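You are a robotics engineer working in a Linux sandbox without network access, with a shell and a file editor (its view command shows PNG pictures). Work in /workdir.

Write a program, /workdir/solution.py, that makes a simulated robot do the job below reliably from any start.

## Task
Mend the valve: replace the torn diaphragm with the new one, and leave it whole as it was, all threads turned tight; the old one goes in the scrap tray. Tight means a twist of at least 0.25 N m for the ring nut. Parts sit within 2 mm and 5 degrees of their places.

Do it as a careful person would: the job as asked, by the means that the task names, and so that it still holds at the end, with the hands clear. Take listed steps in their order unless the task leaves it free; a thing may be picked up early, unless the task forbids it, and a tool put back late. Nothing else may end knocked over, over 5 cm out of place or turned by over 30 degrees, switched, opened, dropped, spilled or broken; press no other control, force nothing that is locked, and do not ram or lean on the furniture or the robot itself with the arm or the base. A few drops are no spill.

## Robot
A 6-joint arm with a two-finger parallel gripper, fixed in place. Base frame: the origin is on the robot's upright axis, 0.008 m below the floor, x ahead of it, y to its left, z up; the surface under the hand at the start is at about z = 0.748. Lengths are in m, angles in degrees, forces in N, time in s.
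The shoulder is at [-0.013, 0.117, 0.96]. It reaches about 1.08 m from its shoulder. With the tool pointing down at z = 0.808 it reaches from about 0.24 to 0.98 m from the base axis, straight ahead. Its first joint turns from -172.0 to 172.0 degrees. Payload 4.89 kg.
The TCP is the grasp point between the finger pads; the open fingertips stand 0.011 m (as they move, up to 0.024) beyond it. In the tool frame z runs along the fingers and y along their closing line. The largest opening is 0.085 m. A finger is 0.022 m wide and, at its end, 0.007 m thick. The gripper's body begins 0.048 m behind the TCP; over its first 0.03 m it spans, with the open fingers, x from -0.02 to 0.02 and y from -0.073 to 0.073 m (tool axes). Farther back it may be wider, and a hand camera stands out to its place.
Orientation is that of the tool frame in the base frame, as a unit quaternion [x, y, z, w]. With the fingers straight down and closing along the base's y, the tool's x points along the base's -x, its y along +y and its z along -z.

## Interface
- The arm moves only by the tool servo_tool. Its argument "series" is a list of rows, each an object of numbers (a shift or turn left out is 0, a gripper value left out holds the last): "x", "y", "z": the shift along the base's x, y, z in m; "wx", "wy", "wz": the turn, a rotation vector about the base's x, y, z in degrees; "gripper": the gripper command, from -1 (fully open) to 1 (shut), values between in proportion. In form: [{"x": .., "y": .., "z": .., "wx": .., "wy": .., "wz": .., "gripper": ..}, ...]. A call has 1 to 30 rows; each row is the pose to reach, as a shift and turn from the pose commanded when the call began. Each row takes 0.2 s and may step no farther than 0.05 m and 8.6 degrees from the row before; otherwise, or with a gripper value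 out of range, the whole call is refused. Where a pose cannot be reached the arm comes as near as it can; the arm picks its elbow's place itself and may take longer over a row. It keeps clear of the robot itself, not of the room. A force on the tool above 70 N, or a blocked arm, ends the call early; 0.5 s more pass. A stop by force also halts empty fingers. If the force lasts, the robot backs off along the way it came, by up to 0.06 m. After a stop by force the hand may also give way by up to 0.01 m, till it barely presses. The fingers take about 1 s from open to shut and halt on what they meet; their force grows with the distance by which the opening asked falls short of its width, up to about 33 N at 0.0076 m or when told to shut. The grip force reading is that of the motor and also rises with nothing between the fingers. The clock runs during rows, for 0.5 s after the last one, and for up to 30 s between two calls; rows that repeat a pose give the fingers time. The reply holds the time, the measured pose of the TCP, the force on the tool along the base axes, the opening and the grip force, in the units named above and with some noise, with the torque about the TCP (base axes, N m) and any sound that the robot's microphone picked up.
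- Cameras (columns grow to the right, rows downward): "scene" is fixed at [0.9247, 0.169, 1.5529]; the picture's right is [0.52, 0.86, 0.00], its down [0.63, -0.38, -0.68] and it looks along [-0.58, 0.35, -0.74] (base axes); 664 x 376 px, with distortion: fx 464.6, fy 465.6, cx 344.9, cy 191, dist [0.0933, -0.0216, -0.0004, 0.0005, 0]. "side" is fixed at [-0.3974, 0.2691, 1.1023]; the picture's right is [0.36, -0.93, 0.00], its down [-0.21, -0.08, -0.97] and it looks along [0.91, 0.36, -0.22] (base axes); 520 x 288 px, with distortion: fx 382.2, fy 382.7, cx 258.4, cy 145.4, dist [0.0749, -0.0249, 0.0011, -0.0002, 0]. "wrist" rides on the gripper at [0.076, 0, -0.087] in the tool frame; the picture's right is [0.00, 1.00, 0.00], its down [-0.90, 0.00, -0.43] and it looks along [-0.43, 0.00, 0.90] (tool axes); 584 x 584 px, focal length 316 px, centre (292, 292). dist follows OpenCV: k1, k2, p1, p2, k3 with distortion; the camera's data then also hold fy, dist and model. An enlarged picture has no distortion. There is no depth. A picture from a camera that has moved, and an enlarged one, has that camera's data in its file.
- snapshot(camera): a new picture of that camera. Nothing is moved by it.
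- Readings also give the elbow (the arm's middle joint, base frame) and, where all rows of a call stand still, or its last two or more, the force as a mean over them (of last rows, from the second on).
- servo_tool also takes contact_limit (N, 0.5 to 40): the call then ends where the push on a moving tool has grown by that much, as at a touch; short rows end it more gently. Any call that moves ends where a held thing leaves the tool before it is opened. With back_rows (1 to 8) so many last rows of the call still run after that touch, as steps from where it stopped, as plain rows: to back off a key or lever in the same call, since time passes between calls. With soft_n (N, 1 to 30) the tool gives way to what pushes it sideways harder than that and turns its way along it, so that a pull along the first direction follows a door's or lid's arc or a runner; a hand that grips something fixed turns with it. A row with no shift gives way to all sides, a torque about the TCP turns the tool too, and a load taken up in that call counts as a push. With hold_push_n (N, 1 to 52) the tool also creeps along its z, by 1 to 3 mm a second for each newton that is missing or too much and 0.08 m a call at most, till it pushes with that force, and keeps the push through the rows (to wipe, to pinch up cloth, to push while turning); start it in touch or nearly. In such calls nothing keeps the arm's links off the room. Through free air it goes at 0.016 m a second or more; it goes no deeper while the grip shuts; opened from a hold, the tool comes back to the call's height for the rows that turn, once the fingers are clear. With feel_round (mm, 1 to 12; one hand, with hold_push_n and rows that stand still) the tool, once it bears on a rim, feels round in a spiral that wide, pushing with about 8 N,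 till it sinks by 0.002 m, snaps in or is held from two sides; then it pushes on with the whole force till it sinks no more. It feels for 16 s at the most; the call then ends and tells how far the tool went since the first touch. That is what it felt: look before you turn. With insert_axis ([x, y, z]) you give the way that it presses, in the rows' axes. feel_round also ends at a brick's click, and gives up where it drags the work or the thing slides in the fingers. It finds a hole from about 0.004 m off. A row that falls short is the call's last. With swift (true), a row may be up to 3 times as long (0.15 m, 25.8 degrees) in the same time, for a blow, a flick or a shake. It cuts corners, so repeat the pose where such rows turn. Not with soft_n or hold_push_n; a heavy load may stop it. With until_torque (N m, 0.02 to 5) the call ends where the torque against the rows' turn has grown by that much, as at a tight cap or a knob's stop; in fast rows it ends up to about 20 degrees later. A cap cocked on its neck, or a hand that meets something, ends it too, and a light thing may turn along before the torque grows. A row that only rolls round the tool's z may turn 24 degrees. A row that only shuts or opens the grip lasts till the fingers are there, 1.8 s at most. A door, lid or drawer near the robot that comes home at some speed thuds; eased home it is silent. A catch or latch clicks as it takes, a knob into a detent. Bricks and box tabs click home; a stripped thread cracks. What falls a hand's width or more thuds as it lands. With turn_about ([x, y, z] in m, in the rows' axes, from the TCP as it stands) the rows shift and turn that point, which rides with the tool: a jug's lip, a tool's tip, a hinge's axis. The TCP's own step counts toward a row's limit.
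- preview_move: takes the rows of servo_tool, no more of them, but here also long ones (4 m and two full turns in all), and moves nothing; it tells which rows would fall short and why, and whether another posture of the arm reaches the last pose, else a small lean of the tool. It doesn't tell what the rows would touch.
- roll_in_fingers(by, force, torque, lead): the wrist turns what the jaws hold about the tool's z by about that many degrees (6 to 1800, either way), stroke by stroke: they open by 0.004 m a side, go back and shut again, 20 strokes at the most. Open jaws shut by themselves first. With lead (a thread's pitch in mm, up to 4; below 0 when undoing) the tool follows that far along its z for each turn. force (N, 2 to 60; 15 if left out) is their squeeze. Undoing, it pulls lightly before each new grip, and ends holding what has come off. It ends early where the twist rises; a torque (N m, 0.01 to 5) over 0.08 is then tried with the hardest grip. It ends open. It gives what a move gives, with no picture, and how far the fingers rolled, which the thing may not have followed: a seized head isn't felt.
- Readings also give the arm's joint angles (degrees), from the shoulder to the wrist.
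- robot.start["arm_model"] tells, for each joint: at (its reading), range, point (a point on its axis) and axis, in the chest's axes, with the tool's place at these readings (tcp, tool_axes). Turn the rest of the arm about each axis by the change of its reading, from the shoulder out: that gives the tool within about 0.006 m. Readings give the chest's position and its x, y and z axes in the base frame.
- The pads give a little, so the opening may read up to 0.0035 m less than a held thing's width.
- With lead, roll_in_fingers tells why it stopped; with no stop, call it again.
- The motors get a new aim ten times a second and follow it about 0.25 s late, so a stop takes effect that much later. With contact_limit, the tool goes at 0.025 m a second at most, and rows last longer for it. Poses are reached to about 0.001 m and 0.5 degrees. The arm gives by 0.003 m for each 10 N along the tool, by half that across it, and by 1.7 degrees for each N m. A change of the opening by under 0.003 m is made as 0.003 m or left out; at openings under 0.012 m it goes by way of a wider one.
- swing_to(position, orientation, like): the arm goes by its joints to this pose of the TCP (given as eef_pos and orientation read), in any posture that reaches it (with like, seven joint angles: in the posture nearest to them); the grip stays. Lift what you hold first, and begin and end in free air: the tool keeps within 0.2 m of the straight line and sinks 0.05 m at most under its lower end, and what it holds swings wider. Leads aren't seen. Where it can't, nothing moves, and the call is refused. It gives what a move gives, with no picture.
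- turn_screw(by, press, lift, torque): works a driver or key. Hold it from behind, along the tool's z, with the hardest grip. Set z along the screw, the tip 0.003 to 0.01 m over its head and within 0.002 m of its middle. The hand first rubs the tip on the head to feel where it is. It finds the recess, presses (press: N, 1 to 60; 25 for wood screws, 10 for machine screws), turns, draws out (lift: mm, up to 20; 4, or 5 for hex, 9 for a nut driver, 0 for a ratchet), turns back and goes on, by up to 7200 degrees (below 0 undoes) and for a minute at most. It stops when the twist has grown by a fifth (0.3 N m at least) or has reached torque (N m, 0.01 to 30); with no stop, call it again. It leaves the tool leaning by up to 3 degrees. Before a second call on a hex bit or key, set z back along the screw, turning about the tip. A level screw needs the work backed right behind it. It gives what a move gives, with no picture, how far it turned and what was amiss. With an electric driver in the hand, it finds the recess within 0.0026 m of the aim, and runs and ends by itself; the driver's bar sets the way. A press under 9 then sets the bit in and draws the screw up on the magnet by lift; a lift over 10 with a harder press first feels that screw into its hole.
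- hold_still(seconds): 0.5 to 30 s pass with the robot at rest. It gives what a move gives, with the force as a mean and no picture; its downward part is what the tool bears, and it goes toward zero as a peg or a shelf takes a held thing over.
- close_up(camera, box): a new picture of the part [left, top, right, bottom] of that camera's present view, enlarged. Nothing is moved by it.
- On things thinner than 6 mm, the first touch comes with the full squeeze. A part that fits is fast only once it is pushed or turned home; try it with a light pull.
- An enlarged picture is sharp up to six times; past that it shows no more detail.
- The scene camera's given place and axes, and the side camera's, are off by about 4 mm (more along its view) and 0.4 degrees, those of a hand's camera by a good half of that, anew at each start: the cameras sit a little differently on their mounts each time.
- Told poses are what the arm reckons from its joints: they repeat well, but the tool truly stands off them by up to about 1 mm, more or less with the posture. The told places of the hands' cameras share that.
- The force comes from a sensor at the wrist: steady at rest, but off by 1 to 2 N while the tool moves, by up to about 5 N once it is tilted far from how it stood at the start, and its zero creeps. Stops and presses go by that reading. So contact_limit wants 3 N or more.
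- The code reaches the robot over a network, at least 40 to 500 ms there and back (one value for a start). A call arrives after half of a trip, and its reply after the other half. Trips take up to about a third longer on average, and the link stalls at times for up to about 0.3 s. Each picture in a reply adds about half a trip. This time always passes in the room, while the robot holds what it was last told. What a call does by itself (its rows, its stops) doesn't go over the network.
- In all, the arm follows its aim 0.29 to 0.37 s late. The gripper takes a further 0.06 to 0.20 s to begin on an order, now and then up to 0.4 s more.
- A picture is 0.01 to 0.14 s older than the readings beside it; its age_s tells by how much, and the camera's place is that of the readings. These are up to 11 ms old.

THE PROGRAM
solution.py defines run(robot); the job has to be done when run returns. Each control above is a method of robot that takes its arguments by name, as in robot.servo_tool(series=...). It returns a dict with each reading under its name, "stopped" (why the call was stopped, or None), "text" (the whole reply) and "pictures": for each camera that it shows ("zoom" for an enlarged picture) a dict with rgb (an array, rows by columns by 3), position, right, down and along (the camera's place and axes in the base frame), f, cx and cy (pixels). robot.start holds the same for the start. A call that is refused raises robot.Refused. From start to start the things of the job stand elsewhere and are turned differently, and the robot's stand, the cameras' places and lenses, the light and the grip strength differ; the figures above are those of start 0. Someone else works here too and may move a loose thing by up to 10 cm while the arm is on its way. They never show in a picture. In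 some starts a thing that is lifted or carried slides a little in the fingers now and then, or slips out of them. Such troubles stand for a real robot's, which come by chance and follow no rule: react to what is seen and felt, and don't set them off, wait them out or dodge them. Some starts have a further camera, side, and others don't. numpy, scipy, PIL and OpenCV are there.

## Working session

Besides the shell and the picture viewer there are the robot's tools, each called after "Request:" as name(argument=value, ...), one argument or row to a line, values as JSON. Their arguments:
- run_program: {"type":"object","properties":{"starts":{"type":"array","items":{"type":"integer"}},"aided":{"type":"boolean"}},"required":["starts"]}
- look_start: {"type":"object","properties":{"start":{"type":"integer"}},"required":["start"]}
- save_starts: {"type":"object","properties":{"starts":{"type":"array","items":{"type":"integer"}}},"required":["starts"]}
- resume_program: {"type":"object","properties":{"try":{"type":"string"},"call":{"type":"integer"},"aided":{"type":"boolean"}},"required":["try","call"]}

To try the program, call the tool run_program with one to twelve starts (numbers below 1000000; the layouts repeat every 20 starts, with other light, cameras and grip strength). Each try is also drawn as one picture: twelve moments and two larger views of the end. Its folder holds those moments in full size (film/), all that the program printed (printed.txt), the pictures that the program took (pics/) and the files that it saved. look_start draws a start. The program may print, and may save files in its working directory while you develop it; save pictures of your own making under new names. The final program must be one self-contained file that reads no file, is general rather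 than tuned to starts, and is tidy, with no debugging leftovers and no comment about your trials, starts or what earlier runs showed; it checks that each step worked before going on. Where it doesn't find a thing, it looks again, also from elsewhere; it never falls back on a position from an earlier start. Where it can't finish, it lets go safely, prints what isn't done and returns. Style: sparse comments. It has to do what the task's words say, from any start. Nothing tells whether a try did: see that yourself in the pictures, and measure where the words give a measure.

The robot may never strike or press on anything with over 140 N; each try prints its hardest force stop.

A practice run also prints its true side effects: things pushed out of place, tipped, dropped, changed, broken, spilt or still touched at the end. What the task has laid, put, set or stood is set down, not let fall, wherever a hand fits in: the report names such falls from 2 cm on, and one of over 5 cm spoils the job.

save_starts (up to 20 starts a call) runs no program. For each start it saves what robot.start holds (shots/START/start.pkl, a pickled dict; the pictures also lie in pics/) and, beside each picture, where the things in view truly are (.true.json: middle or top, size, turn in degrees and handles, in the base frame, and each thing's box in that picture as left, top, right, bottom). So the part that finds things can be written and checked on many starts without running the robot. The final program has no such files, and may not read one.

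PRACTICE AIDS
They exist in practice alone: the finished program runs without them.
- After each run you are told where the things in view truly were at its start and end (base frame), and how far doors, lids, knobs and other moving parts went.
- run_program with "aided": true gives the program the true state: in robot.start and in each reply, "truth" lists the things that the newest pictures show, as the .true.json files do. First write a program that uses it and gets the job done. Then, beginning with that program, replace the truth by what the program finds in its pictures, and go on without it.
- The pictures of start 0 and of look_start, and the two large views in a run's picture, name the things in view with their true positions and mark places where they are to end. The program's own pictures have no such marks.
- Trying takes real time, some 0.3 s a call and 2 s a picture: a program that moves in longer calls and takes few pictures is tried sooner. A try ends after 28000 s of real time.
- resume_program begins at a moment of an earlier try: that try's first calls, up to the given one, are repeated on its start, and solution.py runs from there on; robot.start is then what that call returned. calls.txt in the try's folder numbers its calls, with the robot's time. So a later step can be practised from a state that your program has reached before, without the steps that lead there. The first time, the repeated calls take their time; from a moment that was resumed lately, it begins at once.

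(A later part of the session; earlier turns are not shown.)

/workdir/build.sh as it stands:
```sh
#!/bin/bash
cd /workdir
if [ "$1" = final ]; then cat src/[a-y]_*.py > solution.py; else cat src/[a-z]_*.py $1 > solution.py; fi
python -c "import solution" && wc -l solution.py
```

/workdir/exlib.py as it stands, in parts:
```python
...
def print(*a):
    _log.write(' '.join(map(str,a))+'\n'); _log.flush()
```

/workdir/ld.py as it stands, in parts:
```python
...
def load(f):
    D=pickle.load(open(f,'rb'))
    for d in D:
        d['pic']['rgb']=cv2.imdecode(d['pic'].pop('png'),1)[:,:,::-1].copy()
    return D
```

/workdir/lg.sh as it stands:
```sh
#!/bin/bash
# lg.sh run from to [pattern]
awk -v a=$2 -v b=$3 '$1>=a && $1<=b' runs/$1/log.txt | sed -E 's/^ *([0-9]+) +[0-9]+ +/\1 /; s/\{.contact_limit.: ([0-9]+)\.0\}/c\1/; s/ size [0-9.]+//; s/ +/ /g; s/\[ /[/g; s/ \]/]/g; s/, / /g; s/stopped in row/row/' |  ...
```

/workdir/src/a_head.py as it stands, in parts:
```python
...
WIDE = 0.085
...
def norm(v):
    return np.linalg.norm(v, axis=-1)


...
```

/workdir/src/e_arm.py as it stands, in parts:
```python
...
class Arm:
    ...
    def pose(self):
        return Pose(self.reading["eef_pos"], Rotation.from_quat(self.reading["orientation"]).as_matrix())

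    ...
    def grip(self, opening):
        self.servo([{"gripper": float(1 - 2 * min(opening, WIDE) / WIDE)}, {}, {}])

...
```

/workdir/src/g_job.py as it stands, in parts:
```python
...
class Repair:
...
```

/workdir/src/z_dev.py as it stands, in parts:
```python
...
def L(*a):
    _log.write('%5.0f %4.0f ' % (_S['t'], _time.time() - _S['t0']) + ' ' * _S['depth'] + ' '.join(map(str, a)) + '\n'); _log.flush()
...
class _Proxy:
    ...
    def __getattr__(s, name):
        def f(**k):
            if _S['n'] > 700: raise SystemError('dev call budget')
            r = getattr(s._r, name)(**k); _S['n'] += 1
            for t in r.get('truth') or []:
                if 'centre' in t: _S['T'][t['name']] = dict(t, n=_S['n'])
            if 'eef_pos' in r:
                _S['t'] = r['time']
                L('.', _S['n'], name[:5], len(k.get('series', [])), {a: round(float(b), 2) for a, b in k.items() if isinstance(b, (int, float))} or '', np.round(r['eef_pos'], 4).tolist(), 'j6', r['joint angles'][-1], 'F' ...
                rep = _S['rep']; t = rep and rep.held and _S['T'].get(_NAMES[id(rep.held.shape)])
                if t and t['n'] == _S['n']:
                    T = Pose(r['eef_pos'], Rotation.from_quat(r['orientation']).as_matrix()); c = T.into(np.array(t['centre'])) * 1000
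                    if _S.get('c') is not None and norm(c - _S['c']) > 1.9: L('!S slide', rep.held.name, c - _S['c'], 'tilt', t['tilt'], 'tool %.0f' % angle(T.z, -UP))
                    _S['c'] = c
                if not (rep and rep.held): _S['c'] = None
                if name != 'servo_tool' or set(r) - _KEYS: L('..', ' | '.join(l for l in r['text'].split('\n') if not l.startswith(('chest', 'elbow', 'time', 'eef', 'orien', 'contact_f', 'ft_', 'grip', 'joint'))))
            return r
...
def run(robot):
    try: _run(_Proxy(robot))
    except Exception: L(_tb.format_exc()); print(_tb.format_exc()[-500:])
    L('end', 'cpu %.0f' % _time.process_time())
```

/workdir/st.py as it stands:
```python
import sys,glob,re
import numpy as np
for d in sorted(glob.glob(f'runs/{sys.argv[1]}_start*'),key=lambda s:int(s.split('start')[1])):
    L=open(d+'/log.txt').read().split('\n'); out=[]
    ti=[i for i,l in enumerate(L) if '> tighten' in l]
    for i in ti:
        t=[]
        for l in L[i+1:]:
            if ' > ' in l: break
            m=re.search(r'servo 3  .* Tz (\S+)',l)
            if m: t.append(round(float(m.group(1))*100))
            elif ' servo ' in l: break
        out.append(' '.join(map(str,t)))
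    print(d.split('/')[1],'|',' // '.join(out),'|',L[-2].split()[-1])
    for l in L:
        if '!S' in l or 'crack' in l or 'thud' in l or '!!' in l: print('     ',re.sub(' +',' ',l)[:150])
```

Request:
run_program(
  starts=[1,9,10,11,12,14,15,16,17,18,19,3],
  aided=true,
)

```text
start 1: the program ran to its end; ended at 817 s after 328 calls; force stops 0; side effects: none; picture: runs/015_start1/film.png
truly, at the start (base frame, m): diaphragm middle [0.798, 0.548, 0.766], turned 155.0 degrees; valve bonnet middle [0.541, 0.6, 0.852], turned 1.0 degrees; ring nut middle [0.541, 0.6, 0.825], turned 1.0 degrees; scrap tray top [0.325, 0.615, 0.755], turned 1.0 degrees; sprinkler valve body middle [0.541, 0.6, 0.788], turned 1.0 degrees; scrap tray middle [0.325, 0.615, 0.762], turned 1.0 degrees; valve repair board middle [0.54, 0.641, 0.747], turned 1.0 degrees
truly, at the end (base frame, m): diaphragm middle [0.54, 0.601, 0.828], turned 162.0 degrees; valve bonnet middle [0.541, 0.601, 0.852], turned 3.0 degrees; ring nut middle [0.541, 0.6, 0.825], turned -116.0 degrees; torn diaphragm middle [0.323, 0.616, 0.77], turned 16.0 degrees; scrap tray top [0.325, 0.616, 0.755], turned 1.0 degrees; scrap tray middle [0.325, 0.616, 0.762], turned 1.0 degrees; sprinkler valve body middle [0.541, 0.6, 0.788], turned 1.0 degrees; valve repair board middle [0.54, 0.642, 0.747], turned 1.0 degrees; valve leaflet middle [0.547, 0.931, 0.875], turned 19.0 degrees
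The valve is mended and the torn diaphragm is in the scrap tray.

start 9: the program ran to its end; ended at 680 s after 306 calls; force stops 0; side effects: none; picture: runs/015_start9/film.png
truly, at the start (base frame, m): diaphragm middle [0.855, 0.352, 0.751], turned 5.0 degrees; valve bonnet middle [0.655, 0.48, 0.843], turned -5.0 degrees; ring nut middle [0.655, 0.48, 0.817], turned -5.0 degrees; scrap tray top [0.462, 0.515, 0.749], turned -5.0 degrees; canning lid middle [-0.028, 0.651, 0.941], turned 75.0 degrees; new plum jam jar middle [-0.028, 0.651, 0.89], turned 75.0 degrees; canning lid middle [-0.019, 0.75, 0.941], turned 75.0 degrees; new apple sauce jar middle [-0.019, 0.75, 0.89], turned 75.0 degrees; jar sealer pump middle [-0.158, 0.511, 0.982], slid to -0.0 (shut 0.0, open 0.037); empty can middle [-0.002, 0.834, 0.893], turned 95.0 degrees; jar sealer head middle [-0.14, 0.402, 1.011], slid to 0.0002 (shut 0.0, open 0.034); jar sealer middle [-0.145, 0.445, 0.958], turned 85.0 degrees; empty can middle [0.004, 0.909, 0.893], turned 55.0 degrees; empty can middle [-0.081, 0.916, 0.893], turned 135.0 degrees; scrap tray middle [0.462, 0.515, 0.754], turned -5.0 degrees
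truly, at the end (base frame, m): diaphragm middle [0.655, 0.48, 0.819], turned 18.0 degrees; valve bonnet middle [0.656, 0.48, 0.843], turned -2.0 degrees; ring nut middle [0.656, 0.48, 0.817], turned -144.0 degrees; torn diaphragm middle [0.463, 0.515, 0.763], turned 7.0 degrees; scrap tray top [0.463, 0.515, 0.749], turned -5.0 degrees; scrap tray middle [0.463, 0.515, 0.754], turned -5.0 degrees; sprinkler valve body middle [0.656, 0.48, 0.78], turned -5.0 degrees; valve repair board middle [0.659, 0.517, 0.741], turned -5.0 degrees; valve leaflet middle [0.571, 0.809, 0.869], turned -15.0 degrees
truly, parts that move: jar sealer pump slides from 0 (shut) to 37 (open) mm: -0 at the start, -0 to -0 on the way, -0 at the end; jar sealer head slides from 0 (shut) to 34 (open) mm: 0.2 at the start, 0.2 to 0.2 on the way, 0.2 at the end
The valve is mended and the torn diaphragm is in the scrap tray.

start 10: the program ran to its end; ended at 808 s after 325 calls; force stops 0; side effects: none; picture: runs/015_start10/film.png
truly, at the start (base frame, m): diaphragm middle [0.584, 0.482, 0.76], turned -129.0 degrees; valve bonnet middle [0.424, 0.498, 0.845], turned 2.0 degrees; ring nut middle [0.424, 0.498, 0.819], turned 2.0 degrees; scrap tray top [0.208, 0.51, 0.749], turned 2.0 degrees; sprinkler valve body middle [0.424, 0.498, 0.781], turned 2.0 degrees; valve repair board middle [0.423, 0.535, 0.74], turned 2.0 degrees
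truly, at the end (base frame, m): diaphragm middle [0.426, 0.499, 0.821], turned -120.0 degrees; valve bonnet middle [0.425, 0.498, 0.845], turned 7.0 degrees; ring nut middle [0.425, 0.498, 0.819], turned -112.0 degrees; torn diaphragm middle [0.208, 0.51, 0.764], turned 24.0 degrees; scrap tray top [0.208, 0.51, 0.749], turned 2.0 degrees; scrap tray middle [0.208, 0.51, 0.754], turned 2.0 degrees; sprinkler valve body middle [0.425, 0.498, 0.781], turned 1.0 degrees; valve repair board middle [0.424, 0.535, 0.74], turned 2.0 degrees; valve leaflet middle [0.325, 0.864, 0.868], turned 9.0 degrees
The valve is mended and the torn diaphragm is in the scrap tray.

start 11: the program ran to its end; ended at 788 s after 345 calls; force stops 0; side effects: none; picture: runs/015_start11/film.png
truly, at the start (base frame, m): diaphragm middle [0.847, 0.624, 0.762], turned -146.0 degrees; valve bonnet middle [0.573, 0.595, 0.846], turned -2.0 degrees; ring nut middle [0.573, 0.595, 0.82], turned -2.0 degrees; scrap tray top [0.358, 0.624, 0.751], turned -2.0 degrees
truly, at the end (base frame, m): diaphragm middle [0.573, 0.596, 0.822], turned -149.0 degrees; valve bonnet middle [0.573, 0.596, 0.846], turned -2.0 degrees; ring nut middle [0.573, 0.596, 0.82], turned -113.0 degrees; torn diaphragm middle [0.357, 0.624, 0.766], turned 12.0 degrees; scrap tray top [0.359, 0.624, 0.751], turned -2.0 degrees; scrap tray middle [0.359, 0.624, 0.757], turned -2.0 degrees; sprinkler valve body middle [0.573, 0.596, 0.783], turned -3.0 degrees; valve repair board middle [0.575, 0.635, 0.743], turned -2.0 degrees; valve leaflet middle [0.518, 0.894, 0.871], turned 2.0 degrees
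The valve is mended and the torn diaphragm is in the scrap tray.

start 12: the program ran to its end; ended at 624 s after 293 calls; force stops 0; side effects: none; picture: runs/015_start12/film.png
truly, at the start (base frame, m): diaphragm middle [0.721, 0.409, 0.756], turned -153.0 degrees; valve bonnet middle [0.46, 0.472, 0.839], turned -2.0 degrees; ring nut middle [0.46, 0.472, 0.814], turned -2.0 degrees; scrap tray top [0.262, 0.5, 0.746], turned -2.0 degrees; sprinkler valve body middle [0.46, 0.472, 0.777], turned -2.0 degrees
truly, at the end (base frame, m): diaphragm middle [0.46, 0.472, 0.816], turned -138.0 degrees; valve bonnet middle [0.461, 0.472, 0.839], turned 0.0 degrees; ring nut middle [0.46, 0.472, 0.814], turned -144.0 degrees; torn diaphragm middle [0.261, 0.499, 0.76], turned 16.0 degrees; scrap tray top [0.262, 0.5, 0.746], turned -2.0 degrees; scrap tray middle [0.262, 0.5, 0.752], turned -2.0 degrees; sprinkler valve body middle [0.46, 0.472, 0.777], turned -3.0 degrees; valve repair board middle [0.461, 0.512, 0.737], turned -2.0 degrees; valve leaflet middle [0.448, 0.821, 0.866], turned 13.0 degrees
The valve is mended and the torn diaphragm is in the scrap tray.

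start 14: the program ran to its end; ended at 717 s after 312 calls; force stops 0; side effects: none; picture: runs/015_start14/film.png
truly, at the start (base frame, m): diaphragm middle [0.74, 0.513, 0.76], turned 51.0 degrees; valve bonnet middle [0.519, 0.539, 0.839], turned 1.0 degrees; ring nut middle [0.519, 0.539, 0.814], turned 1.0 degrees; scrap tray top [0.312, 0.555, 0.75], turned 1.0 degrees; scrap tray middle [0.312, 0.555, 0.756], turned 1.0 degrees; canning lid middle [-0.178, 0.641, 0.944], turned 81.0 degrees; new plum jam jar middle [-0.178, 0.641, 0.891], turned 81.0 degrees; canning lid middle [-0.18, 0.741, 0.944], turned 81.0 degrees; new apple sauce jar middle [-0.18, 0.741, 0.891], turned 81.0 degrees; empty can middle [-0.172, 0.826, 0.9], turned 101.0 degrees; sprinkler valve body middle [0.519, 0.539, 0.78], turned 1.0 degrees
truly, at the end (base frame, m): diaphragm middle [0.519, 0.539, 0.816], turned 61.0 degrees; valve bonnet middle [0.519, 0.539, 0.839], turned 3.0 degrees; ring nut middle [0.519, 0.539, 0.814], turned -112.0 degrees; torn diaphragm middle [0.312, 0.556, 0.764], turned 15.0 degrees; scrap tray top [0.312, 0.555, 0.75], turned 1.0 degrees; scrap tray middle [0.312, 0.555, 0.756], turned 1.0 degrees; sprinkler valve body middle [0.519, 0.539, 0.78], turned 0.0 degrees; valve repair board middle [0.518, 0.578, 0.741], turned 1.0 degrees
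The valve is mended and the torn diaphragm is in the scrap tray.

start 15: the program ran to its end; ended at 691 s after 317 calls; force stops 0; side effects: none; picture: runs/015_start15/film.png
truly, at the start (base frame, m): diaphragm middle [0.684, 0.583, 0.757], turned -126.0 degrees; valve bonnet middle [0.488, 0.641, 0.844], turned 3.0 degrees; ring nut middle [0.488, 0.641, 0.818], turned 3.0 degrees; scrap tray top [0.27, 0.649, 0.75], turned 3.0 degrees; sprinkler valve body middle [0.488, 0.641, 0.781], turned 3.0 degrees; scrap tray middle [0.27, 0.649, 0.756], turned 3.0 degrees; valve repair board middle [0.486, 0.679, 0.741], turned 3.0 degrees
truly, at the end (base frame, m): diaphragm middle [0.488, 0.641, 0.82], turned -107.0 degrees; valve bonnet middle [0.488, 0.641, 0.844], turned 2.0 degrees; ring nut middle [0.488, 0.641, 0.818], turned -55.0 degrees; torn diaphragm middle [0.271, 0.65, 0.764], turned 18.0 degrees; scrap tray top [0.27, 0.65, 0.75], turned 3.0 degrees; scrap tray middle [0.27, 0.65, 0.756], turned 3.0 degrees; sprinkler valve body middle [0.488, 0.641, 0.781], turned 3.0 degrees; valve repair board middle [0.486, 0.679, 0.741], turned 3.0 degrees
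The valve is mended and the torn diaphragm is in the scrap tray.

start 16: the program ran to its end; ended at 874 s after 369 calls; force stops 0; side effects: none; picture: runs/015_start16/film.png
truly, at the start (base frame, m): diaphragm middle [0.744, 0.714, 0.763], turned -82.0 degrees; valve bonnet middle [0.494, 0.641, 0.843], turned 4.0 degrees; ring nut middle [0.494, 0.641, 0.818], turned 4.0 degrees; scrap tray top [0.285, 0.648, 0.753], turned 4.0 degrees; scrap tray middle [0.285, 0.648, 0.759], turned 4.0 degrees; sprinkler valve body middle [0.494, 0.641, 0.783], turned 4.0 degrees
truly, at the end (base frame, m): diaphragm middle [0.493, 0.641, 0.82], turned -94.0 degrees; valve bonnet middle [0.494, 0.642, 0.843], turned 4.0 degrees; ring nut middle [0.494, 0.641, 0.818], turned -78.0 degrees; torn diaphragm middle [0.285, 0.649, 0.767], turned 17.0 degrees; scrap tray top [0.285, 0.648, 0.753], turned 4.0 degrees; scrap tray middle [0.285, 0.648, 0.759], turned 4.0 degrees; sprinkler valve body middle [0.494, 0.641, 0.783], turned 3.0 degrees; valve repair board middle [0.491, 0.683, 0.744], turned 4.0 degrees
The valve is mended and the torn diaphragm is in the scrap tray.

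start 17: the program ran to its end; ended at 758 s after 295 calls; force stops 0; side effects: none; picture: runs/015_start17/film.png
truly, at the start (base frame, m): diaphragm middle [0.742, 0.576, 0.756], turned 135.0 degrees; valve bonnet middle [0.584, 0.606, 0.835], turned 2.0 degrees; ring nut middle [0.584, 0.606, 0.811], turned 2.0 degrees; scrap tray top [0.363, 0.617, 0.746], turned 2.0 degrees
truly, at the end (base frame, m): diaphragm middle [0.584, 0.607, 0.813], turned 142.0 degrees; valve bonnet middle [0.585, 0.607, 0.835], turned 4.0 degrees; ring nut middle [0.584, 0.607, 0.811], turned -146.0 degrees; torn diaphragm middle [0.363, 0.618, 0.76], turned 15.0 degrees; scrap tray top [0.363, 0.618, 0.746], turned 2.0 degrees; scrap tray middle [0.363, 0.618, 0.751], turned 2.0 degrees; sprinkler valve body middle [0.584, 0.607, 0.776], turned 1.0 degrees; valve repair board middle [0.583, 0.645, 0.737], turned 2.0 degrees; valve leaflet middle [0.505, 0.957, 0.865], turned 6.0 degrees
The valve is mended and the torn diaphragm is in the scrap tray.

start 18: the program ran to its end; ended at 712 s after 309 calls; force stops 0; side effects: none; picture: runs/015_start18/film.png
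truly, at the start (base frame, m): diaphragm middle [0.687, 0.568, 0.76], turned -107.0 degrees; valve bonnet middle [0.447, 0.574, 0.842], turned 2.0 degrees; ring nut middle [0.447, 0.574, 0.817], turned 2.0 degrees; scrap tray top [0.234, 0.589, 0.75], turned 2.0 degrees; canning lid middle [-0.251, 0.671, 0.953], turned 82.0 degrees; new plum jam jar middle [-0.251, 0.671, 0.896], turned 82.0 degrees; jar sealer head middle [-0.335, 0.41, 1.015], slid to 0.0002 (shut 0.0, open 0.034); jar sealer pump middle [-0.366, 0.519, 0.985], slid to -0.0 (shut 0.0, open 0.038); canning lid middle [-0.254, 0.771, 0.953], turned 82.0 degrees; new apple sauce jar middle [-0.254, 0.771, 0.896], turned 82.0 degrees; jar sealer middle [-0.345, 0.453, 0.96], turned 92.0 degrees; empty can middle [-0.247, 0.856, 0.894], turned 102.0 degrees; scrap tray middle [0.234, 0.589, 0.755], turned 2.0 degrees
truly, at the end (base frame, m): diaphragm middle [0.447, 0.573, 0.819], turned -96.0 degrees; valve bonnet middle [0.447, 0.574, 0.842], turned 6.0 degrees; ring nut middle [0.447, 0.574, 0.817], turned -31.0 degrees; torn diaphragm middle [0.235, 0.589, 0.764], turned 18.0 degrees; scrap tray top [0.235, 0.589, 0.75], turned 2.0 degrees; scrap tray middle [0.235, 0.589, 0.755], turned 2.0 degrees; sprinkler valve body middle [0.447, 0.574, 0.781], turned 1.0 degrees; valve repair board middle [0.446, 0.616, 0.741], turned 2.0 degrees; valve leaflet middle [0.482, 0.894, 0.869], turned -9.0 degrees
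truly, parts that move: jar sealer head slides from 0 (shut) to 34 (open) mm: 0.2 at the start, 0.2 to 0.2 on the way, 0.2 at the end; jar sealer pump slides from 0 (shut) to 38 (open) mm: -0 at the start, -0 to -0 on the way, -0 at the end
The valve is mended and the torn diaphragm is in the scrap tray.

start 19: the program ran to its end; ended at 737 s after 334 calls; force stops 0; side effects: none; picture: runs/015_start19/film.png
truly, at the start (base frame, m): diaphragm middle [0.785, 0.491, 0.765], turned 146.0 degrees; valve bonnet middle [0.614, 0.546, 0.849], turned -5.0 degrees; ring nut middle [0.614, 0.546, 0.823], turned -5.0 degrees; scrap tray top [0.397, 0.586, 0.754], turned -5.0 degrees; scrap tray middle [0.397, 0.586, 0.76], turned -5.0 degrees
truly, at the end (base frame, m): diaphragm middle [0.615, 0.547, 0.826], turned 155.0 degrees; valve bonnet middle [0.614, 0.547, 0.849], turned -3.0 degrees; ring nut middle [0.614, 0.547, 0.823], turned -115.0 degrees; torn diaphragm middle [0.398, 0.585, 0.769], turned 10.0 degrees; scrap tray top [0.397, 0.586, 0.754], turned -5.0 degrees; scrap tray middle [0.397, 0.586, 0.76], turned -5.0 degrees; sprinkler valve body middle [0.614, 0.547, 0.786], turned -5.0 degrees; valve repair board middle [0.617, 0.586, 0.745], turned -5.0 degrees; valve leaflet middle [0.552, 0.869, 0.873], turned -4.0 degrees
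The valve is mended and the torn diaphragm is in the scrap tray.

start 3: the program ran to its end; ended at 929 s after 385 calls; force stops 0; side effects: none; picture: runs/015_start3/film.png
truly, at the start (base frame, m): diaphragm middle [0.779, 0.649, 0.757], turned -117.0 degrees; valve bonnet middle [0.622, 0.632, 0.844], turned -1.0 degrees; ring nut middle [0.622, 0.632, 0.818], turned -1.0 degrees; scrap tray top [0.423, 0.653, 0.746], turned -1.0 degrees
truly, at the end (base frame, m): diaphragm middle [0.622, 0.633, 0.82], turned -113.0 degrees; valve bonnet middle [0.622, 0.633, 0.844], turned 2.0 degrees; ring nut middle [0.622, 0.632, 0.818], turned 26.0 degrees; torn diaphragm middle [0.424, 0.653, 0.761], turned 14.0 degrees; scrap tray top [0.424, 0.654, 0.746], turned -1.0 degrees; scrap tray middle [0.424, 0.654, 0.753], turned -1.0 degrees; sprinkler valve body middle [0.622, 0.632, 0.779], turned -1.0 degrees; valve repair board middle [0.623, 0.669, 0.737], turned -1.0 degrees
The valve is mended and the torn diaphragm is in the scrap tray.
```

```bash
cd /workdir; python st.py 015 | grep -v "ring nut \[" | cut -c1-200
```

```text
015_start1 | 2 2 2 2 2 29 31 33 33 34 34 33 67 -2 | 42
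015_start3 | 26 28 30 32 34 35 34 34 36 37 39 35 33 89 3 | 64
015_start9 | 19 23 24 25 28 28 2 4 4 3 2 3 4 2 70 0 | 41
015_start10 | 16 18 20 3 7 5 27 30 29 32 35 31 33 31 52 1 | 44
       300 544 !S slide spring [-0.03 0.64 -2.6 ] tilt 0 tool 0
015_start11 | 23 23 25 26 29 30 31 32 35 37 37 39 35 36 85 5 | 44
015_start12 | 20 20 2 3 3 3 4 4 2 2 33 41 74 0 | 40
015_start14 | 18 19 21 23 24 26 3 3 13 33 33 34 35 36 65 1 | 43
015_start15 | 18 20 21 24 25 2 4 9 32 32 33 31 34 32 47 43 -1 | 40
015_start16 | 11 11 12 12 16 18 22 23 23 1 4 3 3 1 1 1 2 9 67 -1 | 59
015_start17 | 31 33 35 35 34 36 36 65 0 | 41
015_start18 | 20 22 24 25 25 29 31 34 34 32 33 34 59 -1 | 43
015_start19 | 22 24 24 28 30 32 33 36 35 4 4 2 2 2 4 4 4 28 40 31 81 0 | 41
```

```bash
cd /workdir && mkdir -p keep/src15 && cp src/*.py keep/src15/ && cat > tmp/fault.py <<'EOF'


# ================= practice only: drop a part once while it is carried
_PLAN = PLANS
_F = dict(todo=None, rng=None, count={})
_travel, _servo = Repair.travel, Arm.servo
def _ftravel(self, target, opening=None):
    if _F['todo'] is None:
        t = [t for t in self.arm.robot.start['truth'] if t['name'] == 'valve bonnet'][0]['centre']
        key = min(_PLAN, key=lambda k: norm(np.array(k) - t[:2]))
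        _F['todo'] = list(_PLAN[key]); _F['rng'] = np.random.default_rng(int(self.arm.robot.start['pictures']['wrist']['rgb'].sum()))
    if self.held and norm((target.p - self.arm.pose.p)[:2]) > 0.06:
        tag = self.held.name.split()[-1 if self.held is self.nut else 0] + ('+' if norm((target.p - self.body.pose.p)[:2]) < 0.03 else '-')
        for item in _F['todo']:
            if item[0] == tag:
                _F['todo'].remove(item); _F['arm'] = item; break
    return _travel(self, target, opening)
def _fservo(self, rows, **k):
    item = _F.pop('arm', None)
    if item:
        i = int(item[1] * (len(rows) - 3)); rows = [dict(r) for r in rows]
        rows[i]['gripper'] = float(1 - 2 * min(WIDE, self.opening + 0.008) / WIDE)
        rows = rows[:i + 3]; L('!! DROP', item, i); print('drop', item)
        _servo(self, rows); self.grip(0); return 'slipped'
    return _servo(self, rows, **k)
Repair.travel, Arm.servo = _ftravel, _fservo
EOF
cat > mkfault.py <<'EOF'
import json,glob,sys,subprocess
def mk(plan):
    P={}
    for s,v in plan.items():
        for fn in glob.glob(f'shots/{s%20}/pics/*.true.json'):
            d=json.load(open(fn)); d=d if isinstance(d,list) else d.get('things',d)
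            t=[t for t in d if t['name']=='valve bonnet']
            if t: P[tuple(t[0]['centre'][:2])]=v; break
        else: print('none',s)
    open('tmp/fault_now.py','w').write(open('tmp/fault.py').read().replace('PLANS',repr(P)))
    print(subprocess.run('./build.sh tmp/fault_now.py',shell=True,capture_output=True,text=True), list(plan))
EOF
sed -i 's/> 700: raise/> 1000: raise/' src/z_dev.py
python - <<'EOF'
from mkfault import mk
mk({20:[('nut-',.6)],21:[('bonnet-',.6)],22:[('spring-',.6)],23:[('torn-',.5)],24:[('nut+',.5)],25:[('bonnet+',.5)],26:[('spring+',.5)],27:[('new+',.7)],28:[('nut-',.3)],29:[('bonnet-',.2)],30:[('spring-',.2)],31:[('spring+',.1),('bonnet+',.1),('nut+',.1)]})
EOF
```

```text
CompletedProcess(args='./build.sh tmp/fault_now.py', returncode=0, stdout='1381 solution.py\n', stderr='') [20, 21, 22, 23, 24, 25, 26, 27, 28, 29, 30, 31]
```

Request:
run_program(
  starts=[20,21,22,23,24,25,26,27,28,29,30,31],
  aided=true,
)

```text
start 20: the program ran to its end; ended at 821 s after 325 calls; force stops 0; side effects: none; picture: runs/016_start20/film.png
truly, at the start (base frame, m): diaphragm middle [0.659, 0.49, 0.766], turned 24.0 degrees; valve bonnet middle [0.428, 0.557, 0.846], turned 2.0 degrees; ring nut middle [0.428, 0.557, 0.823], turned 2.0 degrees; scrap tray top [0.229, 0.57, 0.762], turned 2.0 degrees; sprinkler valve body middle [0.428, 0.557, 0.79], turned 2.0 degrees; scrap tray middle [0.229, 0.57, 0.767], turned 2.0 degrees; valve repair board middle [0.427, 0.596, 0.753], turned 2.0 degrees; valve leaflet middle [0.303, 0.884, 0.881], turned -7.0 degrees
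truly, at the end (base frame, m): diaphragm middle [0.428, 0.557, 0.825], turned 43.0 degrees; valve bonnet middle [0.429, 0.557, 0.846], turned 0.0 degrees; ring nut middle [0.428, 0.557, 0.823], turned -60.0 degrees; torn diaphragm middle [0.229, 0.576, 0.775], turned 18.0 degrees; scrap tray top [0.229, 0.571, 0.762], turned 2.0 degrees; scrap tray middle [0.229, 0.571, 0.767], turned 2.0 degrees; sprinkler valve body middle [0.428, 0.557, 0.79], turned -1.0 degrees; valve repair board middle [0.427, 0.596, 0.753], turned 2.0 degrees; valve leaflet middle [0.303, 0.884, 0.881], turned -7.0 degrees
drop ('nut-', 0.6)
! 207 the ring nut is not in the fingers
The valve is mended and the torn diaphragm is in the scrap tray.

start 21: the program ran to its end; ended at 824 s after 367 calls; force stops 0; side effects: none; picture: runs/016_start21/film.png
truly, at the start (base frame, m): diaphragm middle [0.798, 0.548, 0.766], turned 155.0 degrees; valve bonnet middle [0.541, 0.6, 0.852], turned 1.0 degrees; ring nut middle [0.541, 0.6, 0.825], turned 1.0 degrees; scrap tray top [0.325, 0.615, 0.755], turned 1.0 degrees; sprinkler valve body middle [0.541, 0.6, 0.788], turned 1.0 degrees
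truly, at the end (base frame, m): diaphragm middle [0.541, 0.6, 0.828], turned 162.0 degrees; valve bonnet middle [0.541, 0.6, 0.852], turned -63.0 degrees; ring nut middle [0.541, 0.6, 0.825], turned -129.0 degrees; torn diaphragm middle [0.325, 0.616, 0.77], turned 17.0 degrees; scrap tray top [0.325, 0.615, 0.755], turned 1.0 degrees; scrap tray middle [0.325, 0.615, 0.762], turned 1.0 degrees; sprinkler valve body middle [0.541, 0.6, 0.788], turned 1.0 degrees; valve repair board middle [0.54, 0.641, 0.747], turned 1.0 degrees; valve leaflet middle [0.547, 0.931, 0.875], turned 19.0 degrees
drop ('bonnet-', 0.6)
! 262 the bonnet is not in the fingers
The valve is mended and the torn diaphragm is in the scrap tray.

start 22: the program ran to its end; ended at 2793 s after 1001 calls; force stops 0; side effects: pb valve spring on the floor; picture: runs/016_start22/film.png
truly, at the start (base frame, m): diaphragm middle [0.77, 0.659, 0.752], turned -179.0 degrees; valve bonnet middle [0.478, 0.701, 0.836], turned 5.0 degrees; ring nut middle [0.478, 0.701, 0.811], turned 5.0 degrees; scrap tray top [0.269, 0.703, 0.745], turned 5.0 degrees; scrap tray middle [0.269, 0.703, 0.751], turned 5.0 degrees; canning lid middle [-0.224, 0.757, 0.936], turned 85.0 degrees; new plum jam jar middle [-0.224, 0.757, 0.884], turned 85.0 degrees; jar sealer head middle [-0.292, 0.487, 1.031], slid to 0.0003 (shut 0.0, open 0.038); canning lid middle [-0.232, 0.856, 0.936], turned 85.0 degrees
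truly, at the end (base frame, m): diaphragm middle [0.77, 0.659, 0.752], turned -179.0 degrees; valve bonnet middle [0.384, 0.58, 0.764], turned 5.0 degrees; ring nut middle [0.494, 0.59, 0.741], turned 61.0 degrees; scrap tray top [0.269, 0.703, 0.745], turned 5.0 degrees; sprinkler valve body middle [0.478, 0.701, 0.775], turned 5.0 degrees; valve repair board middle [0.475, 0.739, 0.736], turned 5.0 degrees
truly, parts that move: jar sealer head slides from 0 (shut) to 38 (open) mm: 0.3 at the start, 0.3 to 0.3 on the way, 0.3 at the end; jar sealer pump slides from 0 (shut) to 43 (open) mm: -0 at the start, -0 to -0 on the way, -0 at the end
drop ('spring-', 0.6)
! 251 the spring is not in the fingers
! 624 the spring was not found
! 1000 the spring was not found
! 1372 the spring was not found
! 1743 the spring was not found
! 2116 the spring was not found
! 2487 the spring was not found
! 2792 dev call budget
^^^^^^^^^^^^^^^^^^^^^^^^^^^^^^^^^^^^^^^^^^^^^^^^^^^^^^^^^^^^^^
  File "solution.py", line 1380, in _fservo
    return _servo(self, rows, **k)
  File "solution.py", line 538, in servo
    self.reading = self.robot.servo_tool(series=rows, **options)
                   ~~~~~~~~~~~~~~~~~~~~~^^^^^^^^^^^^^^^^^^^^^^^^
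  File "solution.py", line 1301, in f
    if _S['n'] > 1000: raise SystemError('dev call budget')
                       ^^^^^^^^^^^^^^^^^^^^^^^^^^^^^^^^^^^^
SystemError: dev call budget

start 23: the program ran to its end; ended at 854 s after 368 calls; force stops 0; side effects: none; picture: runs/016_start23/film.png
truly, at the start (base frame, m): diaphragm middle [0.779, 0.649, 0.757], turned -117.0 degrees; valve bonnet middle [0.622, 0.632, 0.844], turned -1.0 degrees; ring nut middle [0.622, 0.632, 0.818], turned -1.0 degrees; scrap tray top [0.423, 0.653, 0.746], turned -1.0 degrees; scrap tray middle [0.423, 0.653, 0.753], turned -1.0 degrees; sprinkler valve body middle [0.622, 0.632, 0.779], turned -1.0 degrees
truly, at the end (base frame, m): diaphragm middle [0.622, 0.634, 0.82], turned -126.0 degrees; valve bonnet middle [0.623, 0.634, 0.844], turned 1.0 degrees; ring nut middle [0.622, 0.633, 0.818], turned 160.0 degrees; torn diaphragm middle [0.423, 0.654, 0.761], turned -1.0 degrees; scrap tray top [0.423, 0.654, 0.746], turned -1.0 degrees; scrap tray middle [0.423, 0.654, 0.753], turned -1.0 degrees; sprinkler valve body middle [0.622, 0.633, 0.779], turned -1.0 degrees; valve repair board middle [0.623, 0.67, 0.737], turned -1.0 degrees
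! 65 the new diaphragm is not in the fingers
drop ('torn-', 0.5)
! 358 the torn diaphragm is not in the fingers
The valve is mended and the torn diaphragm is in the scrap tray.

start 24: the program ran to its end; ended at 784 s after 343 calls; force stops 0; side effects: none; picture: runs/016_start24/film.png
truly, at the start (base frame, m): diaphragm middle [0.792, 0.643, 0.77], turned 143.0 degrees; valve bonnet middle [0.529, 0.598, 0.845], turned 7.0 degrees; ring nut middle [0.529, 0.598, 0.822], turned 7.0 degrees; scrap tray top [0.312, 0.595, 0.761], turned 7.0 degrees; sprinkler valve body middle [0.529, 0.598, 0.789], turned 7.0 degrees; scrap tray middle [0.312, 0.595, 0.767], turned 7.0 degrees; valve repair board middle [0.524, 0.641, 0.752], turned 7.0 degrees
truly, at the end (base frame, m): diaphragm middle [0.529, 0.599, 0.824], turned 163.0 degrees; valve bonnet middle [0.529, 0.598, 0.845], turned 9.0 degrees; ring nut middle [0.529, 0.598, 0.822], turned -56.0 degrees; torn diaphragm middle [0.314, 0.595, 0.774], turned 20.0 degrees; scrap tray top [0.312, 0.595, 0.761], turned 7.0 degrees; scrap tray middle [0.312, 0.595, 0.767], turned 7.0 degrees; sprinkler valve body middle [0.529, 0.598, 0.789], turned 6.0 degrees; valve repair board middle [0.524, 0.642, 0.752], turned 7.0 degrees; valve leaflet middle [0.469, 0.926, 0.88], turned 1.0 degrees
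drop ('nut+', 0.5)
! 577 the ring nut is not in the fingers
The valve is mended and the torn diaphragm is in the scrap tray.

start 25: the program ran to its end; ended at 930 s after 396 calls; force stops 0; side effects: none; picture: runs/016_start25/film.png
truly, at the start (base frame, m): diaphragm middle [0.729, 0.688, 0.755], turned -56.0 degrees; valve bonnet middle [0.515, 0.651, 0.835], turned 5.0 degrees; ring nut middle [0.515, 0.651, 0.811], turned 5.0 degrees; scrap tray top [0.294, 0.649, 0.746], turned 5.0 degrees; jar sealer head middle [-0.254, 0.433, 1.009], slid to 0.0002 (shut 0.0, open 0.034); canning lid middle [-0.188, 0.698, 0.939], turned 85.0 degrees; jar sealer pump middle [-0.292, 0.538, 0.98], slid to -0.0 (shut 0.0, open 0.038); new plum jam jar middle [-0.188, 0.698, 0.887], turned 85.0 degrees; jar sealer middle [-0.267, 0.474, 0.955], turned 95.0 degrees; canning lid middle [-0.198, 0.797, 0.939], turned 85.0 degrees; new apple sauce jar middle [-0.198, 0.797, 0.887], turned 85.0 degrees; empty can middle [-0.196, 0.883, 0.895], turned 105.0 degrees
truly, at the end (base frame, m): diaphragm middle [0.515, 0.653, 0.813], turned -39.0 degrees; valve bonnet middle [0.516, 0.652, 0.835], turned 78.0 degrees; ring nut middle [0.515, 0.652, 0.811], turned 0.0 degrees; torn diaphragm middle [0.294, 0.649, 0.759], turned 20.0 degrees; scrap tray top [0.294, 0.65, 0.746], turned 5.0 degrees; scrap tray middle [0.294, 0.65, 0.752], turned 5.0 degrees; sprinkler valve body middle [0.515, 0.652, 0.776], turned 5.0 degrees; valve repair board middle [0.511, 0.69, 0.737], turned 5.0 degrees; valve leaflet middle [0.477, 0.973, 0.865], turned 16.0 degrees
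truly, parts that move: jar sealer head slides from 0 (shut) to 34 (open) mm: 0.2 at the start, 0.2 to 0.2 on the way, 0.2 at the end; jar sealer pump slides from 0 (shut) to 38 (open) mm: -0 at the start, -0 to -0 on the way, -0 at the end
drop ('bonnet+', 0.5)
! 572 the bonnet is not in the fingers
The valve is mended and the torn diaphragm is in the scrap tray.

start 26: the program ran to its end; ended at 513 s after 232 calls; force stops 0; side effects: none; picture: runs/016_start26/film.png
truly, at the start (base frame, m): diaphragm middle [0.573, 0.47, 0.745], turned -41.0 degrees; valve bonnet middle [0.395, 0.564, 0.836], turned 6.0 degrees; ring nut middle [0.395, 0.564, 0.811], turned 6.0 degrees; scrap tray top [0.174, 0.56, 0.744], turned 6.0 degrees; canning lid middle [-0.309, 0.602, 0.942], turned 86.0 degrees; new plum jam jar middle [-0.309, 0.602, 0.887], turned 86.0 degrees; jar sealer head middle [-0.369, 0.33, 1.03], slid to 0.0003 (shut 0.0, open 0.038); canning lid middle [-0.319, 0.701, 0.942], turned 86.0 degrees; jar sealer pump middle [-0.414, 0.449, 0.996], slid to -0.0 (shut 0.0, open 0.043); new apple sauce jar middle [-0.319, 0.701, 0.887], turned 86.0 degrees; jar sealer middle [-0.384, 0.377, 0.969], turned 96.0 degrees; scrap tray middle [0.174, 0.56, 0.75], turned 6.0 degrees; empty can middle [-0.319, 0.787, 0.895], turned 106.0 degrees
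truly, at the end (base frame, m): diaphragm middle [0.395, 0.565, 0.813], turned -25.0 degrees; valve spring middle [0.42, 0.488, 0.741], turned -97.0 degrees; valve bonnet middle [0.298, 0.437, 0.763], turned 7.0 degrees; ring nut middle [0.406, 0.448, 0.741], turned 56.0 degrees; torn diaphragm middle [0.174, 0.56, 0.758], turned 24.0 degrees; scrap tray top [0.174, 0.56, 0.744], turned 6.0 degrees; sprinkler valve body middle [0.395, 0.564, 0.775], turned 6.0 degrees; valve repair board middle [0.391, 0.603, 0.735], turned 6.0 degrees; scrap tray middle [0.174, 0.56, 0.75], turned 6.0 degrees
truly, parts that move: jar sealer head slides from 0 (shut) to 38 (open) mm: 0.3 at the start, 0.3 to 0.3 on the way, 0.3 at the end; jar sealer pump slides from 0 (shut) to 43 (open) mm: -0 at the start, -0 to -0 on the way, -0 at the end
drop ('spring+', 0.5)
! 409 the spring is not in the fingers
! 424 the fingers cannot get at the spring
! 437 the fingers cannot get at the spring
! 451 the fingers cannot get at the spring
! 465 the fingers cannot get at the spring
! 478 the fingers cannot get at the spring
! 492 the fingers cannot get at the spring
Stopped: the fingers cannot get at the spring. Not done: put in the spring; put on the bonnet; screw the ring nut tight; check the scrap tray.

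start 27: the program ran to its end; ended at 823 s after 347 calls; force stops 0; side effects: none; picture: runs/016_start27/film.png
truly, at the start (base frame, m): diaphragm middle [0.728, 0.416, 0.757], turned 134.0 degrees; valve bonnet middle [0.516, 0.475, 0.836], turned -5.0 degrees; ring nut middle [0.516, 0.475, 0.812], turned -5.0 degrees; scrap tray top [0.32, 0.512, 0.747], turned -5.0 degrees
truly, at the end (base frame, m): diaphragm middle [0.516, 0.475, 0.814], turned 175.0 degrees; valve bonnet middle [0.517, 0.475, 0.836], turned -2.0 degrees; ring nut middle [0.517, 0.475, 0.812], turned -61.0 degrees; torn diaphragm middle [0.319, 0.511, 0.761], turned 11.0 degrees; scrap tray top [0.321, 0.512, 0.747], turned -5.0 degrees; scrap tray middle [0.321, 0.512, 0.753], turned -5.0 degrees; sprinkler valve body middle [0.517, 0.475, 0.777], turned -6.0 degrees; valve repair board middle [0.52, 0.514, 0.738], turned -5.0 degrees; valve leaflet middle [0.446, 0.812, 0.866], turned -14.0 degrees
drop ('new+', 0.7)
! 396 the new diaphragm is not in the fingers
The valve is mended and the torn diaphragm is in the scrap tray.

start 28: the program ran to its end; ended at 623 s after 280 calls; force stops 0; side effects: none; picture: runs/016_start28/film.png
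truly, at the start (base frame, m): diaphragm middle [0.766, 0.555, 0.77], turned -127.0 degrees; valve bonnet middle [0.592, 0.529, 0.849], turned 1.0 degrees; ring nut middle [0.592, 0.529, 0.825], turned 1.0 degrees; scrap tray top [0.376, 0.546, 0.761], turned 1.0 degrees; sprinkler valve body middle [0.592, 0.529, 0.79], turned 1.0 degrees; scrap tray middle [0.376, 0.546, 0.767], turned 1.0 degrees; valve repair board middle [0.592, 0.566, 0.752], turned 1.0 degrees
truly, at the end (base frame, m): 
drop ('nut-', 0.3)
! 154 the ring nut is not in the fingers
! 534 the fingers cannot get at the ring nut
! 545 the fingers cannot get at the ring nut
! 557 the fingers cannot get at the ring nut
! 569 the fingers cannot get at the ring nut
! 581 the fingers cannot get at the ring nut
! 593 the fingers cannot get at the ring nut
! 604 the fingers cannot get at the ring nut
Stopped: the fingers cannot get at the ring nut. Not done: screw the ring nut tight; check the scrap tray.

start 29: the program ran to its end; ended at 801 s after 353 calls; force stops 0; side effects: none; picture: runs/016_start29/film.png
truly, at the start (base frame, m): diaphragm middle [0.855, 0.352, 0.751], turned 5.0 degrees; valve bonnet middle [0.655, 0.48, 0.843], turned -5.0 degrees; ring nut middle [0.655, 0.48, 0.817], turned -5.0 degrees; scrap tray top [0.462, 0.515, 0.749], turned -5.0 degrees
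truly, at the end (base frame, m): diaphragm middle [0.656, 0.479, 0.819], turned 18.0 degrees; valve bonnet middle [0.656, 0.479, 0.843], turned -178.0 degrees; ring nut middle [0.656, 0.479, 0.817], turned -156.0 degrees; torn diaphragm middle [0.463, 0.516, 0.763], turned 7.0 degrees; scrap tray top [0.462, 0.515, 0.749], turned -5.0 degrees; scrap tray middle [0.462, 0.515, 0.754], turned -5.0 degrees; sprinkler valve body middle [0.656, 0.479, 0.78], turned -5.0 degrees; valve repair board middle [0.659, 0.517, 0.741], turned -5.0 degrees; valve leaflet middle [0.571, 0.809, 0.869], turned -15.0 degrees
drop ('bonnet-', 0.2)
! 210 the bonnet is not in the fingers
The valve is mended and the torn diaphragm is in the scrap tray.

start 30: the program ran to its end; ended at 2566 s after 966 calls; force stops 0; side effects: none; picture: runs/016_start30/film.png
truly, at the start (base frame, m): diaphragm middle [0.584, 0.482, 0.76], turned -129.0 degrees; valve bonnet middle [0.424, 0.498, 0.845], turned 2.0 degrees; ring nut middle [0.424, 0.498, 0.819], turned 2.0 degrees; scrap tray top [0.208, 0.51, 0.749], turned 2.0 degrees; sprinkler valve body middle [0.424, 0.498, 0.781], turned 2.0 degrees; valve repair board middle [0.423, 0.535, 0.74], turned 2.0 degrees; scrap tray middle [0.208, 0.51, 0.754], turned 2.0 degrees
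truly, at the end (base frame, m): diaphragm middle [0.584, 0.482, 0.76], turned -129.0 degrees; valve spring middle [0.425, 0.498, 0.822], turned -15.0 degrees; valve bonnet middle [0.317, 0.384, 0.77], turned 2.0 degrees; ring nut middle [0.427, 0.386, 0.746], turned -119.0 degrees; torn diaphragm middle [0.425, 0.498, 0.821], turned 2.0 degrees; scrap tray top [0.208, 0.51, 0.749], turned 2.0 degrees; scrap tray middle [0.208, 0.51, 0.754], turned 2.0 degrees; jar sealer head middle [-0.357, 0.328, 1.02], slid to 0.0002 (shut 0.0, open 0.035); jar sealer middle [-0.367, 0.372, 0.964], turned 92.0 degrees
truly, parts that move: jar sealer head slides from 0 (shut) to 35 (open) mm: 0.2 at the start, 0.2 to 0.2 on the way, 0.2 at the end; jar sealer pump slides from 0 (shut) to 39 (open) mm: -0 at the start, -0 to -0 on the way, -0 at the end
drop ('spring-', 0.2)
! 262 the spring is not in the fingers
! 592 the spring was not found
! 924 the spring was not found
! 1252 the spring was not found
! 1578 the spring was not found
! 1904 the spring was not found
! 2232 the spring was not found
! 2559 the spring was not found
Stopped: the spring was not found. Not done: take out the spring; put the torn diaphragm in the scrap tray; put in the new diaphragm; put in the spring; put on the bonnet; screw the ring nut tight; check the scrap tray.

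start 31: the program ran to its end; ended at 1353 s after 535 calls; force stops 0; side effects: none; picture: runs/016_start31/film.png
truly, at the start (base frame, m): diaphragm middle [0.847, 0.624, 0.762], turned -146.0 degrees; valve bonnet middle [0.573, 0.596, 0.846], turned -2.0 degrees; ring nut middle [0.573, 0.596, 0.82], turned -2.0 degrees; scrap tray top [0.358, 0.624, 0.751], turned -2.0 degrees; scrap tray middle [0.358, 0.624, 0.757], turned -2.0 degrees; sprinkler valve body middle [0.573, 0.596, 0.783], turned -2.0 degrees; valve repair board middle [0.574, 0.635, 0.743], turned -2.0 degrees
truly, at the end (base frame, m): diaphragm middle [0.573, 0.597, 0.822], turned -148.0 degrees; valve bonnet middle [0.574, 0.596, 0.846], turned 7.0 degrees; ring nut middle [0.573, 0.596, 0.82], turned -118.0 degrees; torn diaphragm middle [0.358, 0.625, 0.766], turned 11.0 degrees; scrap tray top [0.359, 0.625, 0.751], turned -2.0 degrees; scrap tray middle [0.359, 0.625, 0.757], turned -2.0 degrees; sprinkler valve body middle [0.573, 0.596, 0.783], turned -3.0 degrees; valve repair board middle [0.574, 0.635, 0.743], turned -2.0 degrees; valve leaflet middle [0.517, 0.894, 0.871], turned 2.0 degrees
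! 302 the bonnet is not in the fingers
drop ('spring+', 0.1)
! 575 the spring is not in the fingers
! 729 the spring does not go in
drop ('bonnet+', 0.1)
! 988 the bonnet is not in the fingers
drop ('nut+', 0.1)
! 1101 the ring nut is not in the fingers
The valve is mended and the torn diaphragm is in the scrap tray.
```

```bash
cd /workdir; cat sv.py | head -40; ./lg.sh 016_start30 225 300 . 170 | head -70
```

```text
from vt import *
import sys
ims=[];L=[]
for a in sys.argv[3:]:
    run,ks=a.split(':'); R=recs(run)
    for k in ([k for k in R if R[k]['tag']==ks or R[k]['name']==ks] if not ks[0].isdigit() else map(int,ks.split(','))):
        ims.append(rdraw(R[k])); L.append(f"{run} {k} {R[k]['score']:.2f}")
mont(ims,'tmp/m.png',int(sys.argv[1]),int(sys.argv[2]),L)
227 . 76 servo 14 c4 [0.3163 0.3834 0.811] j6 -1.6 F [0.0 -0.1 -1.0] Tz -0.02 w 0.0274 41.4 
229 . 77 servo 20 c4 [0.3167 0.3838 0.8] j6 -1.6 F [-0.8 -0.3 0.4] Tz -0.02 w 0.0274 42.1 row 8: TOUCH 
229 > release
231 . 78 servo 3 [0.3167 0.3838 0.8] j6 -1.6 F [-0.6 -0.4 -0.2] Tz -0.02 w 0.0421 0.1 
233 . 79 servo 6 [0.3166 0.3838 0.8346] j6 -1.6 F [-0.3 -0.1 -0.5] Tz -0.02 w 0.0421 0.1 
233 > locate bonnet
233 > examine bonnet
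236 . 80 servo 10 [0.3163 0.3845 0.8526] j6 59.7 F [-0.5 -0.6 -1.1] Tz -0.02 w 0.0853 0.0 
236 * 22 fit valve bonnet 1 score 0.70 at [-107.62 -113.41 -75.04] tilt 0.1 err [0.02 -0.02 -0.09] 0 
239 . 82 servo 10 [0.317 0.3835 0.8453] j6 0.1 F [-0.4 -0.6 -0.4] Tz -0.01 w 0.0853 0.0 
239 * 23 fit valve bonnet 2 score 0.68 at [-107.59 -113.5 -75.48] tilt 0.1 err [0.14 -0.11 -0.53] 0 
239 > achieve spring
239 > survey
242 . 84 servo 9 [0.4254 0.4472 1.0496] j6 -53.6 F [-0.9 -0.6 -0.5] Tz -0.02 w 0.0853 0.0 
242 > locate spring
242 > examine spring
246 . 86 servo 16 [0.4253 0.4978 0.9051] j6 59.9 F [-1.0 -0.2 0.4] Tz -0.01 w 0.0853 0.1 
246 * 24 fit valve spring 1 score 0.57 at [1.05 -0.17 -1.43] tilt 1.0 err [0.94 -0.71 -0.73] 0 
250 . 88 servo 10 [0.4256 0.4969 0.8962] j6 -0.1 F [0.0 -0.5 -0.5] Tz -0.03 w 0.0853 0.0 
250 * 25 fit valve spring 2 score 0.59 at [0.01 0.47 -0.15] tilt 0.4 err [-0.24 -0.18 0.56] 0 
250 > set_aside spring
250 > pick spring
250 > reach_for spring
250 > plan_grasp spring
252 . 90 servo 3 [0.4248 0.4979 0.8797] j6 0.1 F [-1.0 -0.3 -0.2] Tz -0.01 w 0.0418 0.0 
254 . 91 servo 9 c6 [0.4249 0.498 0.8446] j6 0.1 F [0.2 -0.5 0.4] Tz -0.02 w 0.0418 0.1 
256 . 92 servo 3 [0.4249 0.498 0.8447] j6 0.1 F [0.2 -0.7 0.3] Tz 0.0 w 0.0216 41.6 
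259 . 93 servo 9 c20 [0.4247 0.4979 0.8763] j6 0.1 F [-0.3 -0.8 -0.8] Tz -0.06 w 0.0216 41.5 
259 > set_down
259 !! DROP ('spring-' 0.2) 2
261 . 94 servo 5 [0.474 0.447 0.8819] j6 2.1 F [-0.3 0.1 -0.4] Tz -0.02 w 0.0295 0.1 
261 !S slide spring [13.66 69.04 36.41] tilt 0 tool 0
261 .. 
263 . 95 servo 3 [0.4738 0.447 0.8818] j6 2.2 F [-0.6 0.2 0.2] Tz -0.01 w 0.0 33.6 
263 !! set_down Setback('the spring is not in the fingers')
263 > let_go
264 . 96 servo 3 [0.4737 0.447 0.8817] j6 2.2 F [-0.8 -0.1 0.4] Tz -0.01 w 0.014 0.1 
266 . 97 servo 6 [0.4738 0.4479 0.9165] j6 2.3 F [-0.4 -0.7 -0.3] Tz -0.03 w 0.014 0.0 
266 > locate spring
266 > examine spring
269 . 98 servo 10 [0.4735 0.4461 0.9417] j6 60.2 F [0.0 -0.7 -0.2] Tz -0.02 w 0.0853 0.0 
269 * 26 fit valve spring 1 score 0.05 at [40.24 -41. 26.2] tilt 1.3 err [40.04 -41.81 26.91] 0 old
269 > examine spring
271 . 100 servo 4 [0.4739 0.4465 0.8877] j6 59.5 F [-0.7 -0.2 0.4] Tz -0.02 w 0.0853 0.0 
271 * 27 fit valve spring 1 score 0.08 at [13.59 2. -40.7] tilt 89.8 err [22.2 -6.06 -51.59] 0 
271 > examine spring
276 . 102 servo 9 [0.4752 0.3571 0.8684] j6 60.3 F [0.2 -0.3 0.5] Tz -0.01 w 0.0853 0.0 
276 * 28 fit valve spring 1 score 0.07 at [13.25 -119.52 -72.33] tilt 6.8 err [11.83 -119.3 -71.71] 0 old
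276 > examine spring
281 . 104 servo 10 [0.3837 0.4453 0.8878] j6 60.2 F [-0.4 -0.1 -0.3] Tz 0.0 w 0.0853 0.2 
281 * 29 fit valve spring 1 score 0.14 at [-40.95 -5.01 -56.32] tilt 9.3 err [-42.91 -6.45 -55.77] 0 
281 > examine spring
285 . 106 servo 7 [0.5645 0.4475 0.8769] j6 59.6 F [-0.7 -0.6 -0.1] Tz -0.03 w 0.0853 0.0 
285 * 30 fit valve spring 1 score 0.10 at [159.06 -20.15 -66.3] tilt 0.2 err [158.75 -20.67 -65.59] 0 old
285 > examine spring
290 . 108 servo 10 [0.4717 0.5377 0.8878] j6 60.3 F [0.1 -0.1 -0.1] Tz 0.02 w 0.0853 0.2 
290 * 31 fit valve spring 1 score 0.21 at [13.66 -1.76 -51.84] tilt 89.2 err [13.2 -13.97 -62.62] 0 
290 > examine spring
294 . 110 servo 12 [0.3854 0.3544 0.8687] j6 59.9 F [-0.5 -0.3 0.2] Tz 0.0 w 0.0853 0.1 
294 * 32 fit valve spring 1 score 0.08 at [-6.49 -146.54 -75.3] tilt 92.2 err [-2.08 -136.47 -86.68] 0 old
294 > examine spring
299 . 112 servo 7 [0.5656 0.3584 0.8673] j6 59.9 F [-0.1 -0.2 -0.1] Tz 0.0 w 0.0853 0.1 
299 * 33 fit valve spring 1 score 0.02 at [191.92 -77.69 -62.13] tilt 92.7 err [188.98 -89.59 -73.6] 0 old
299 > examine spring
```

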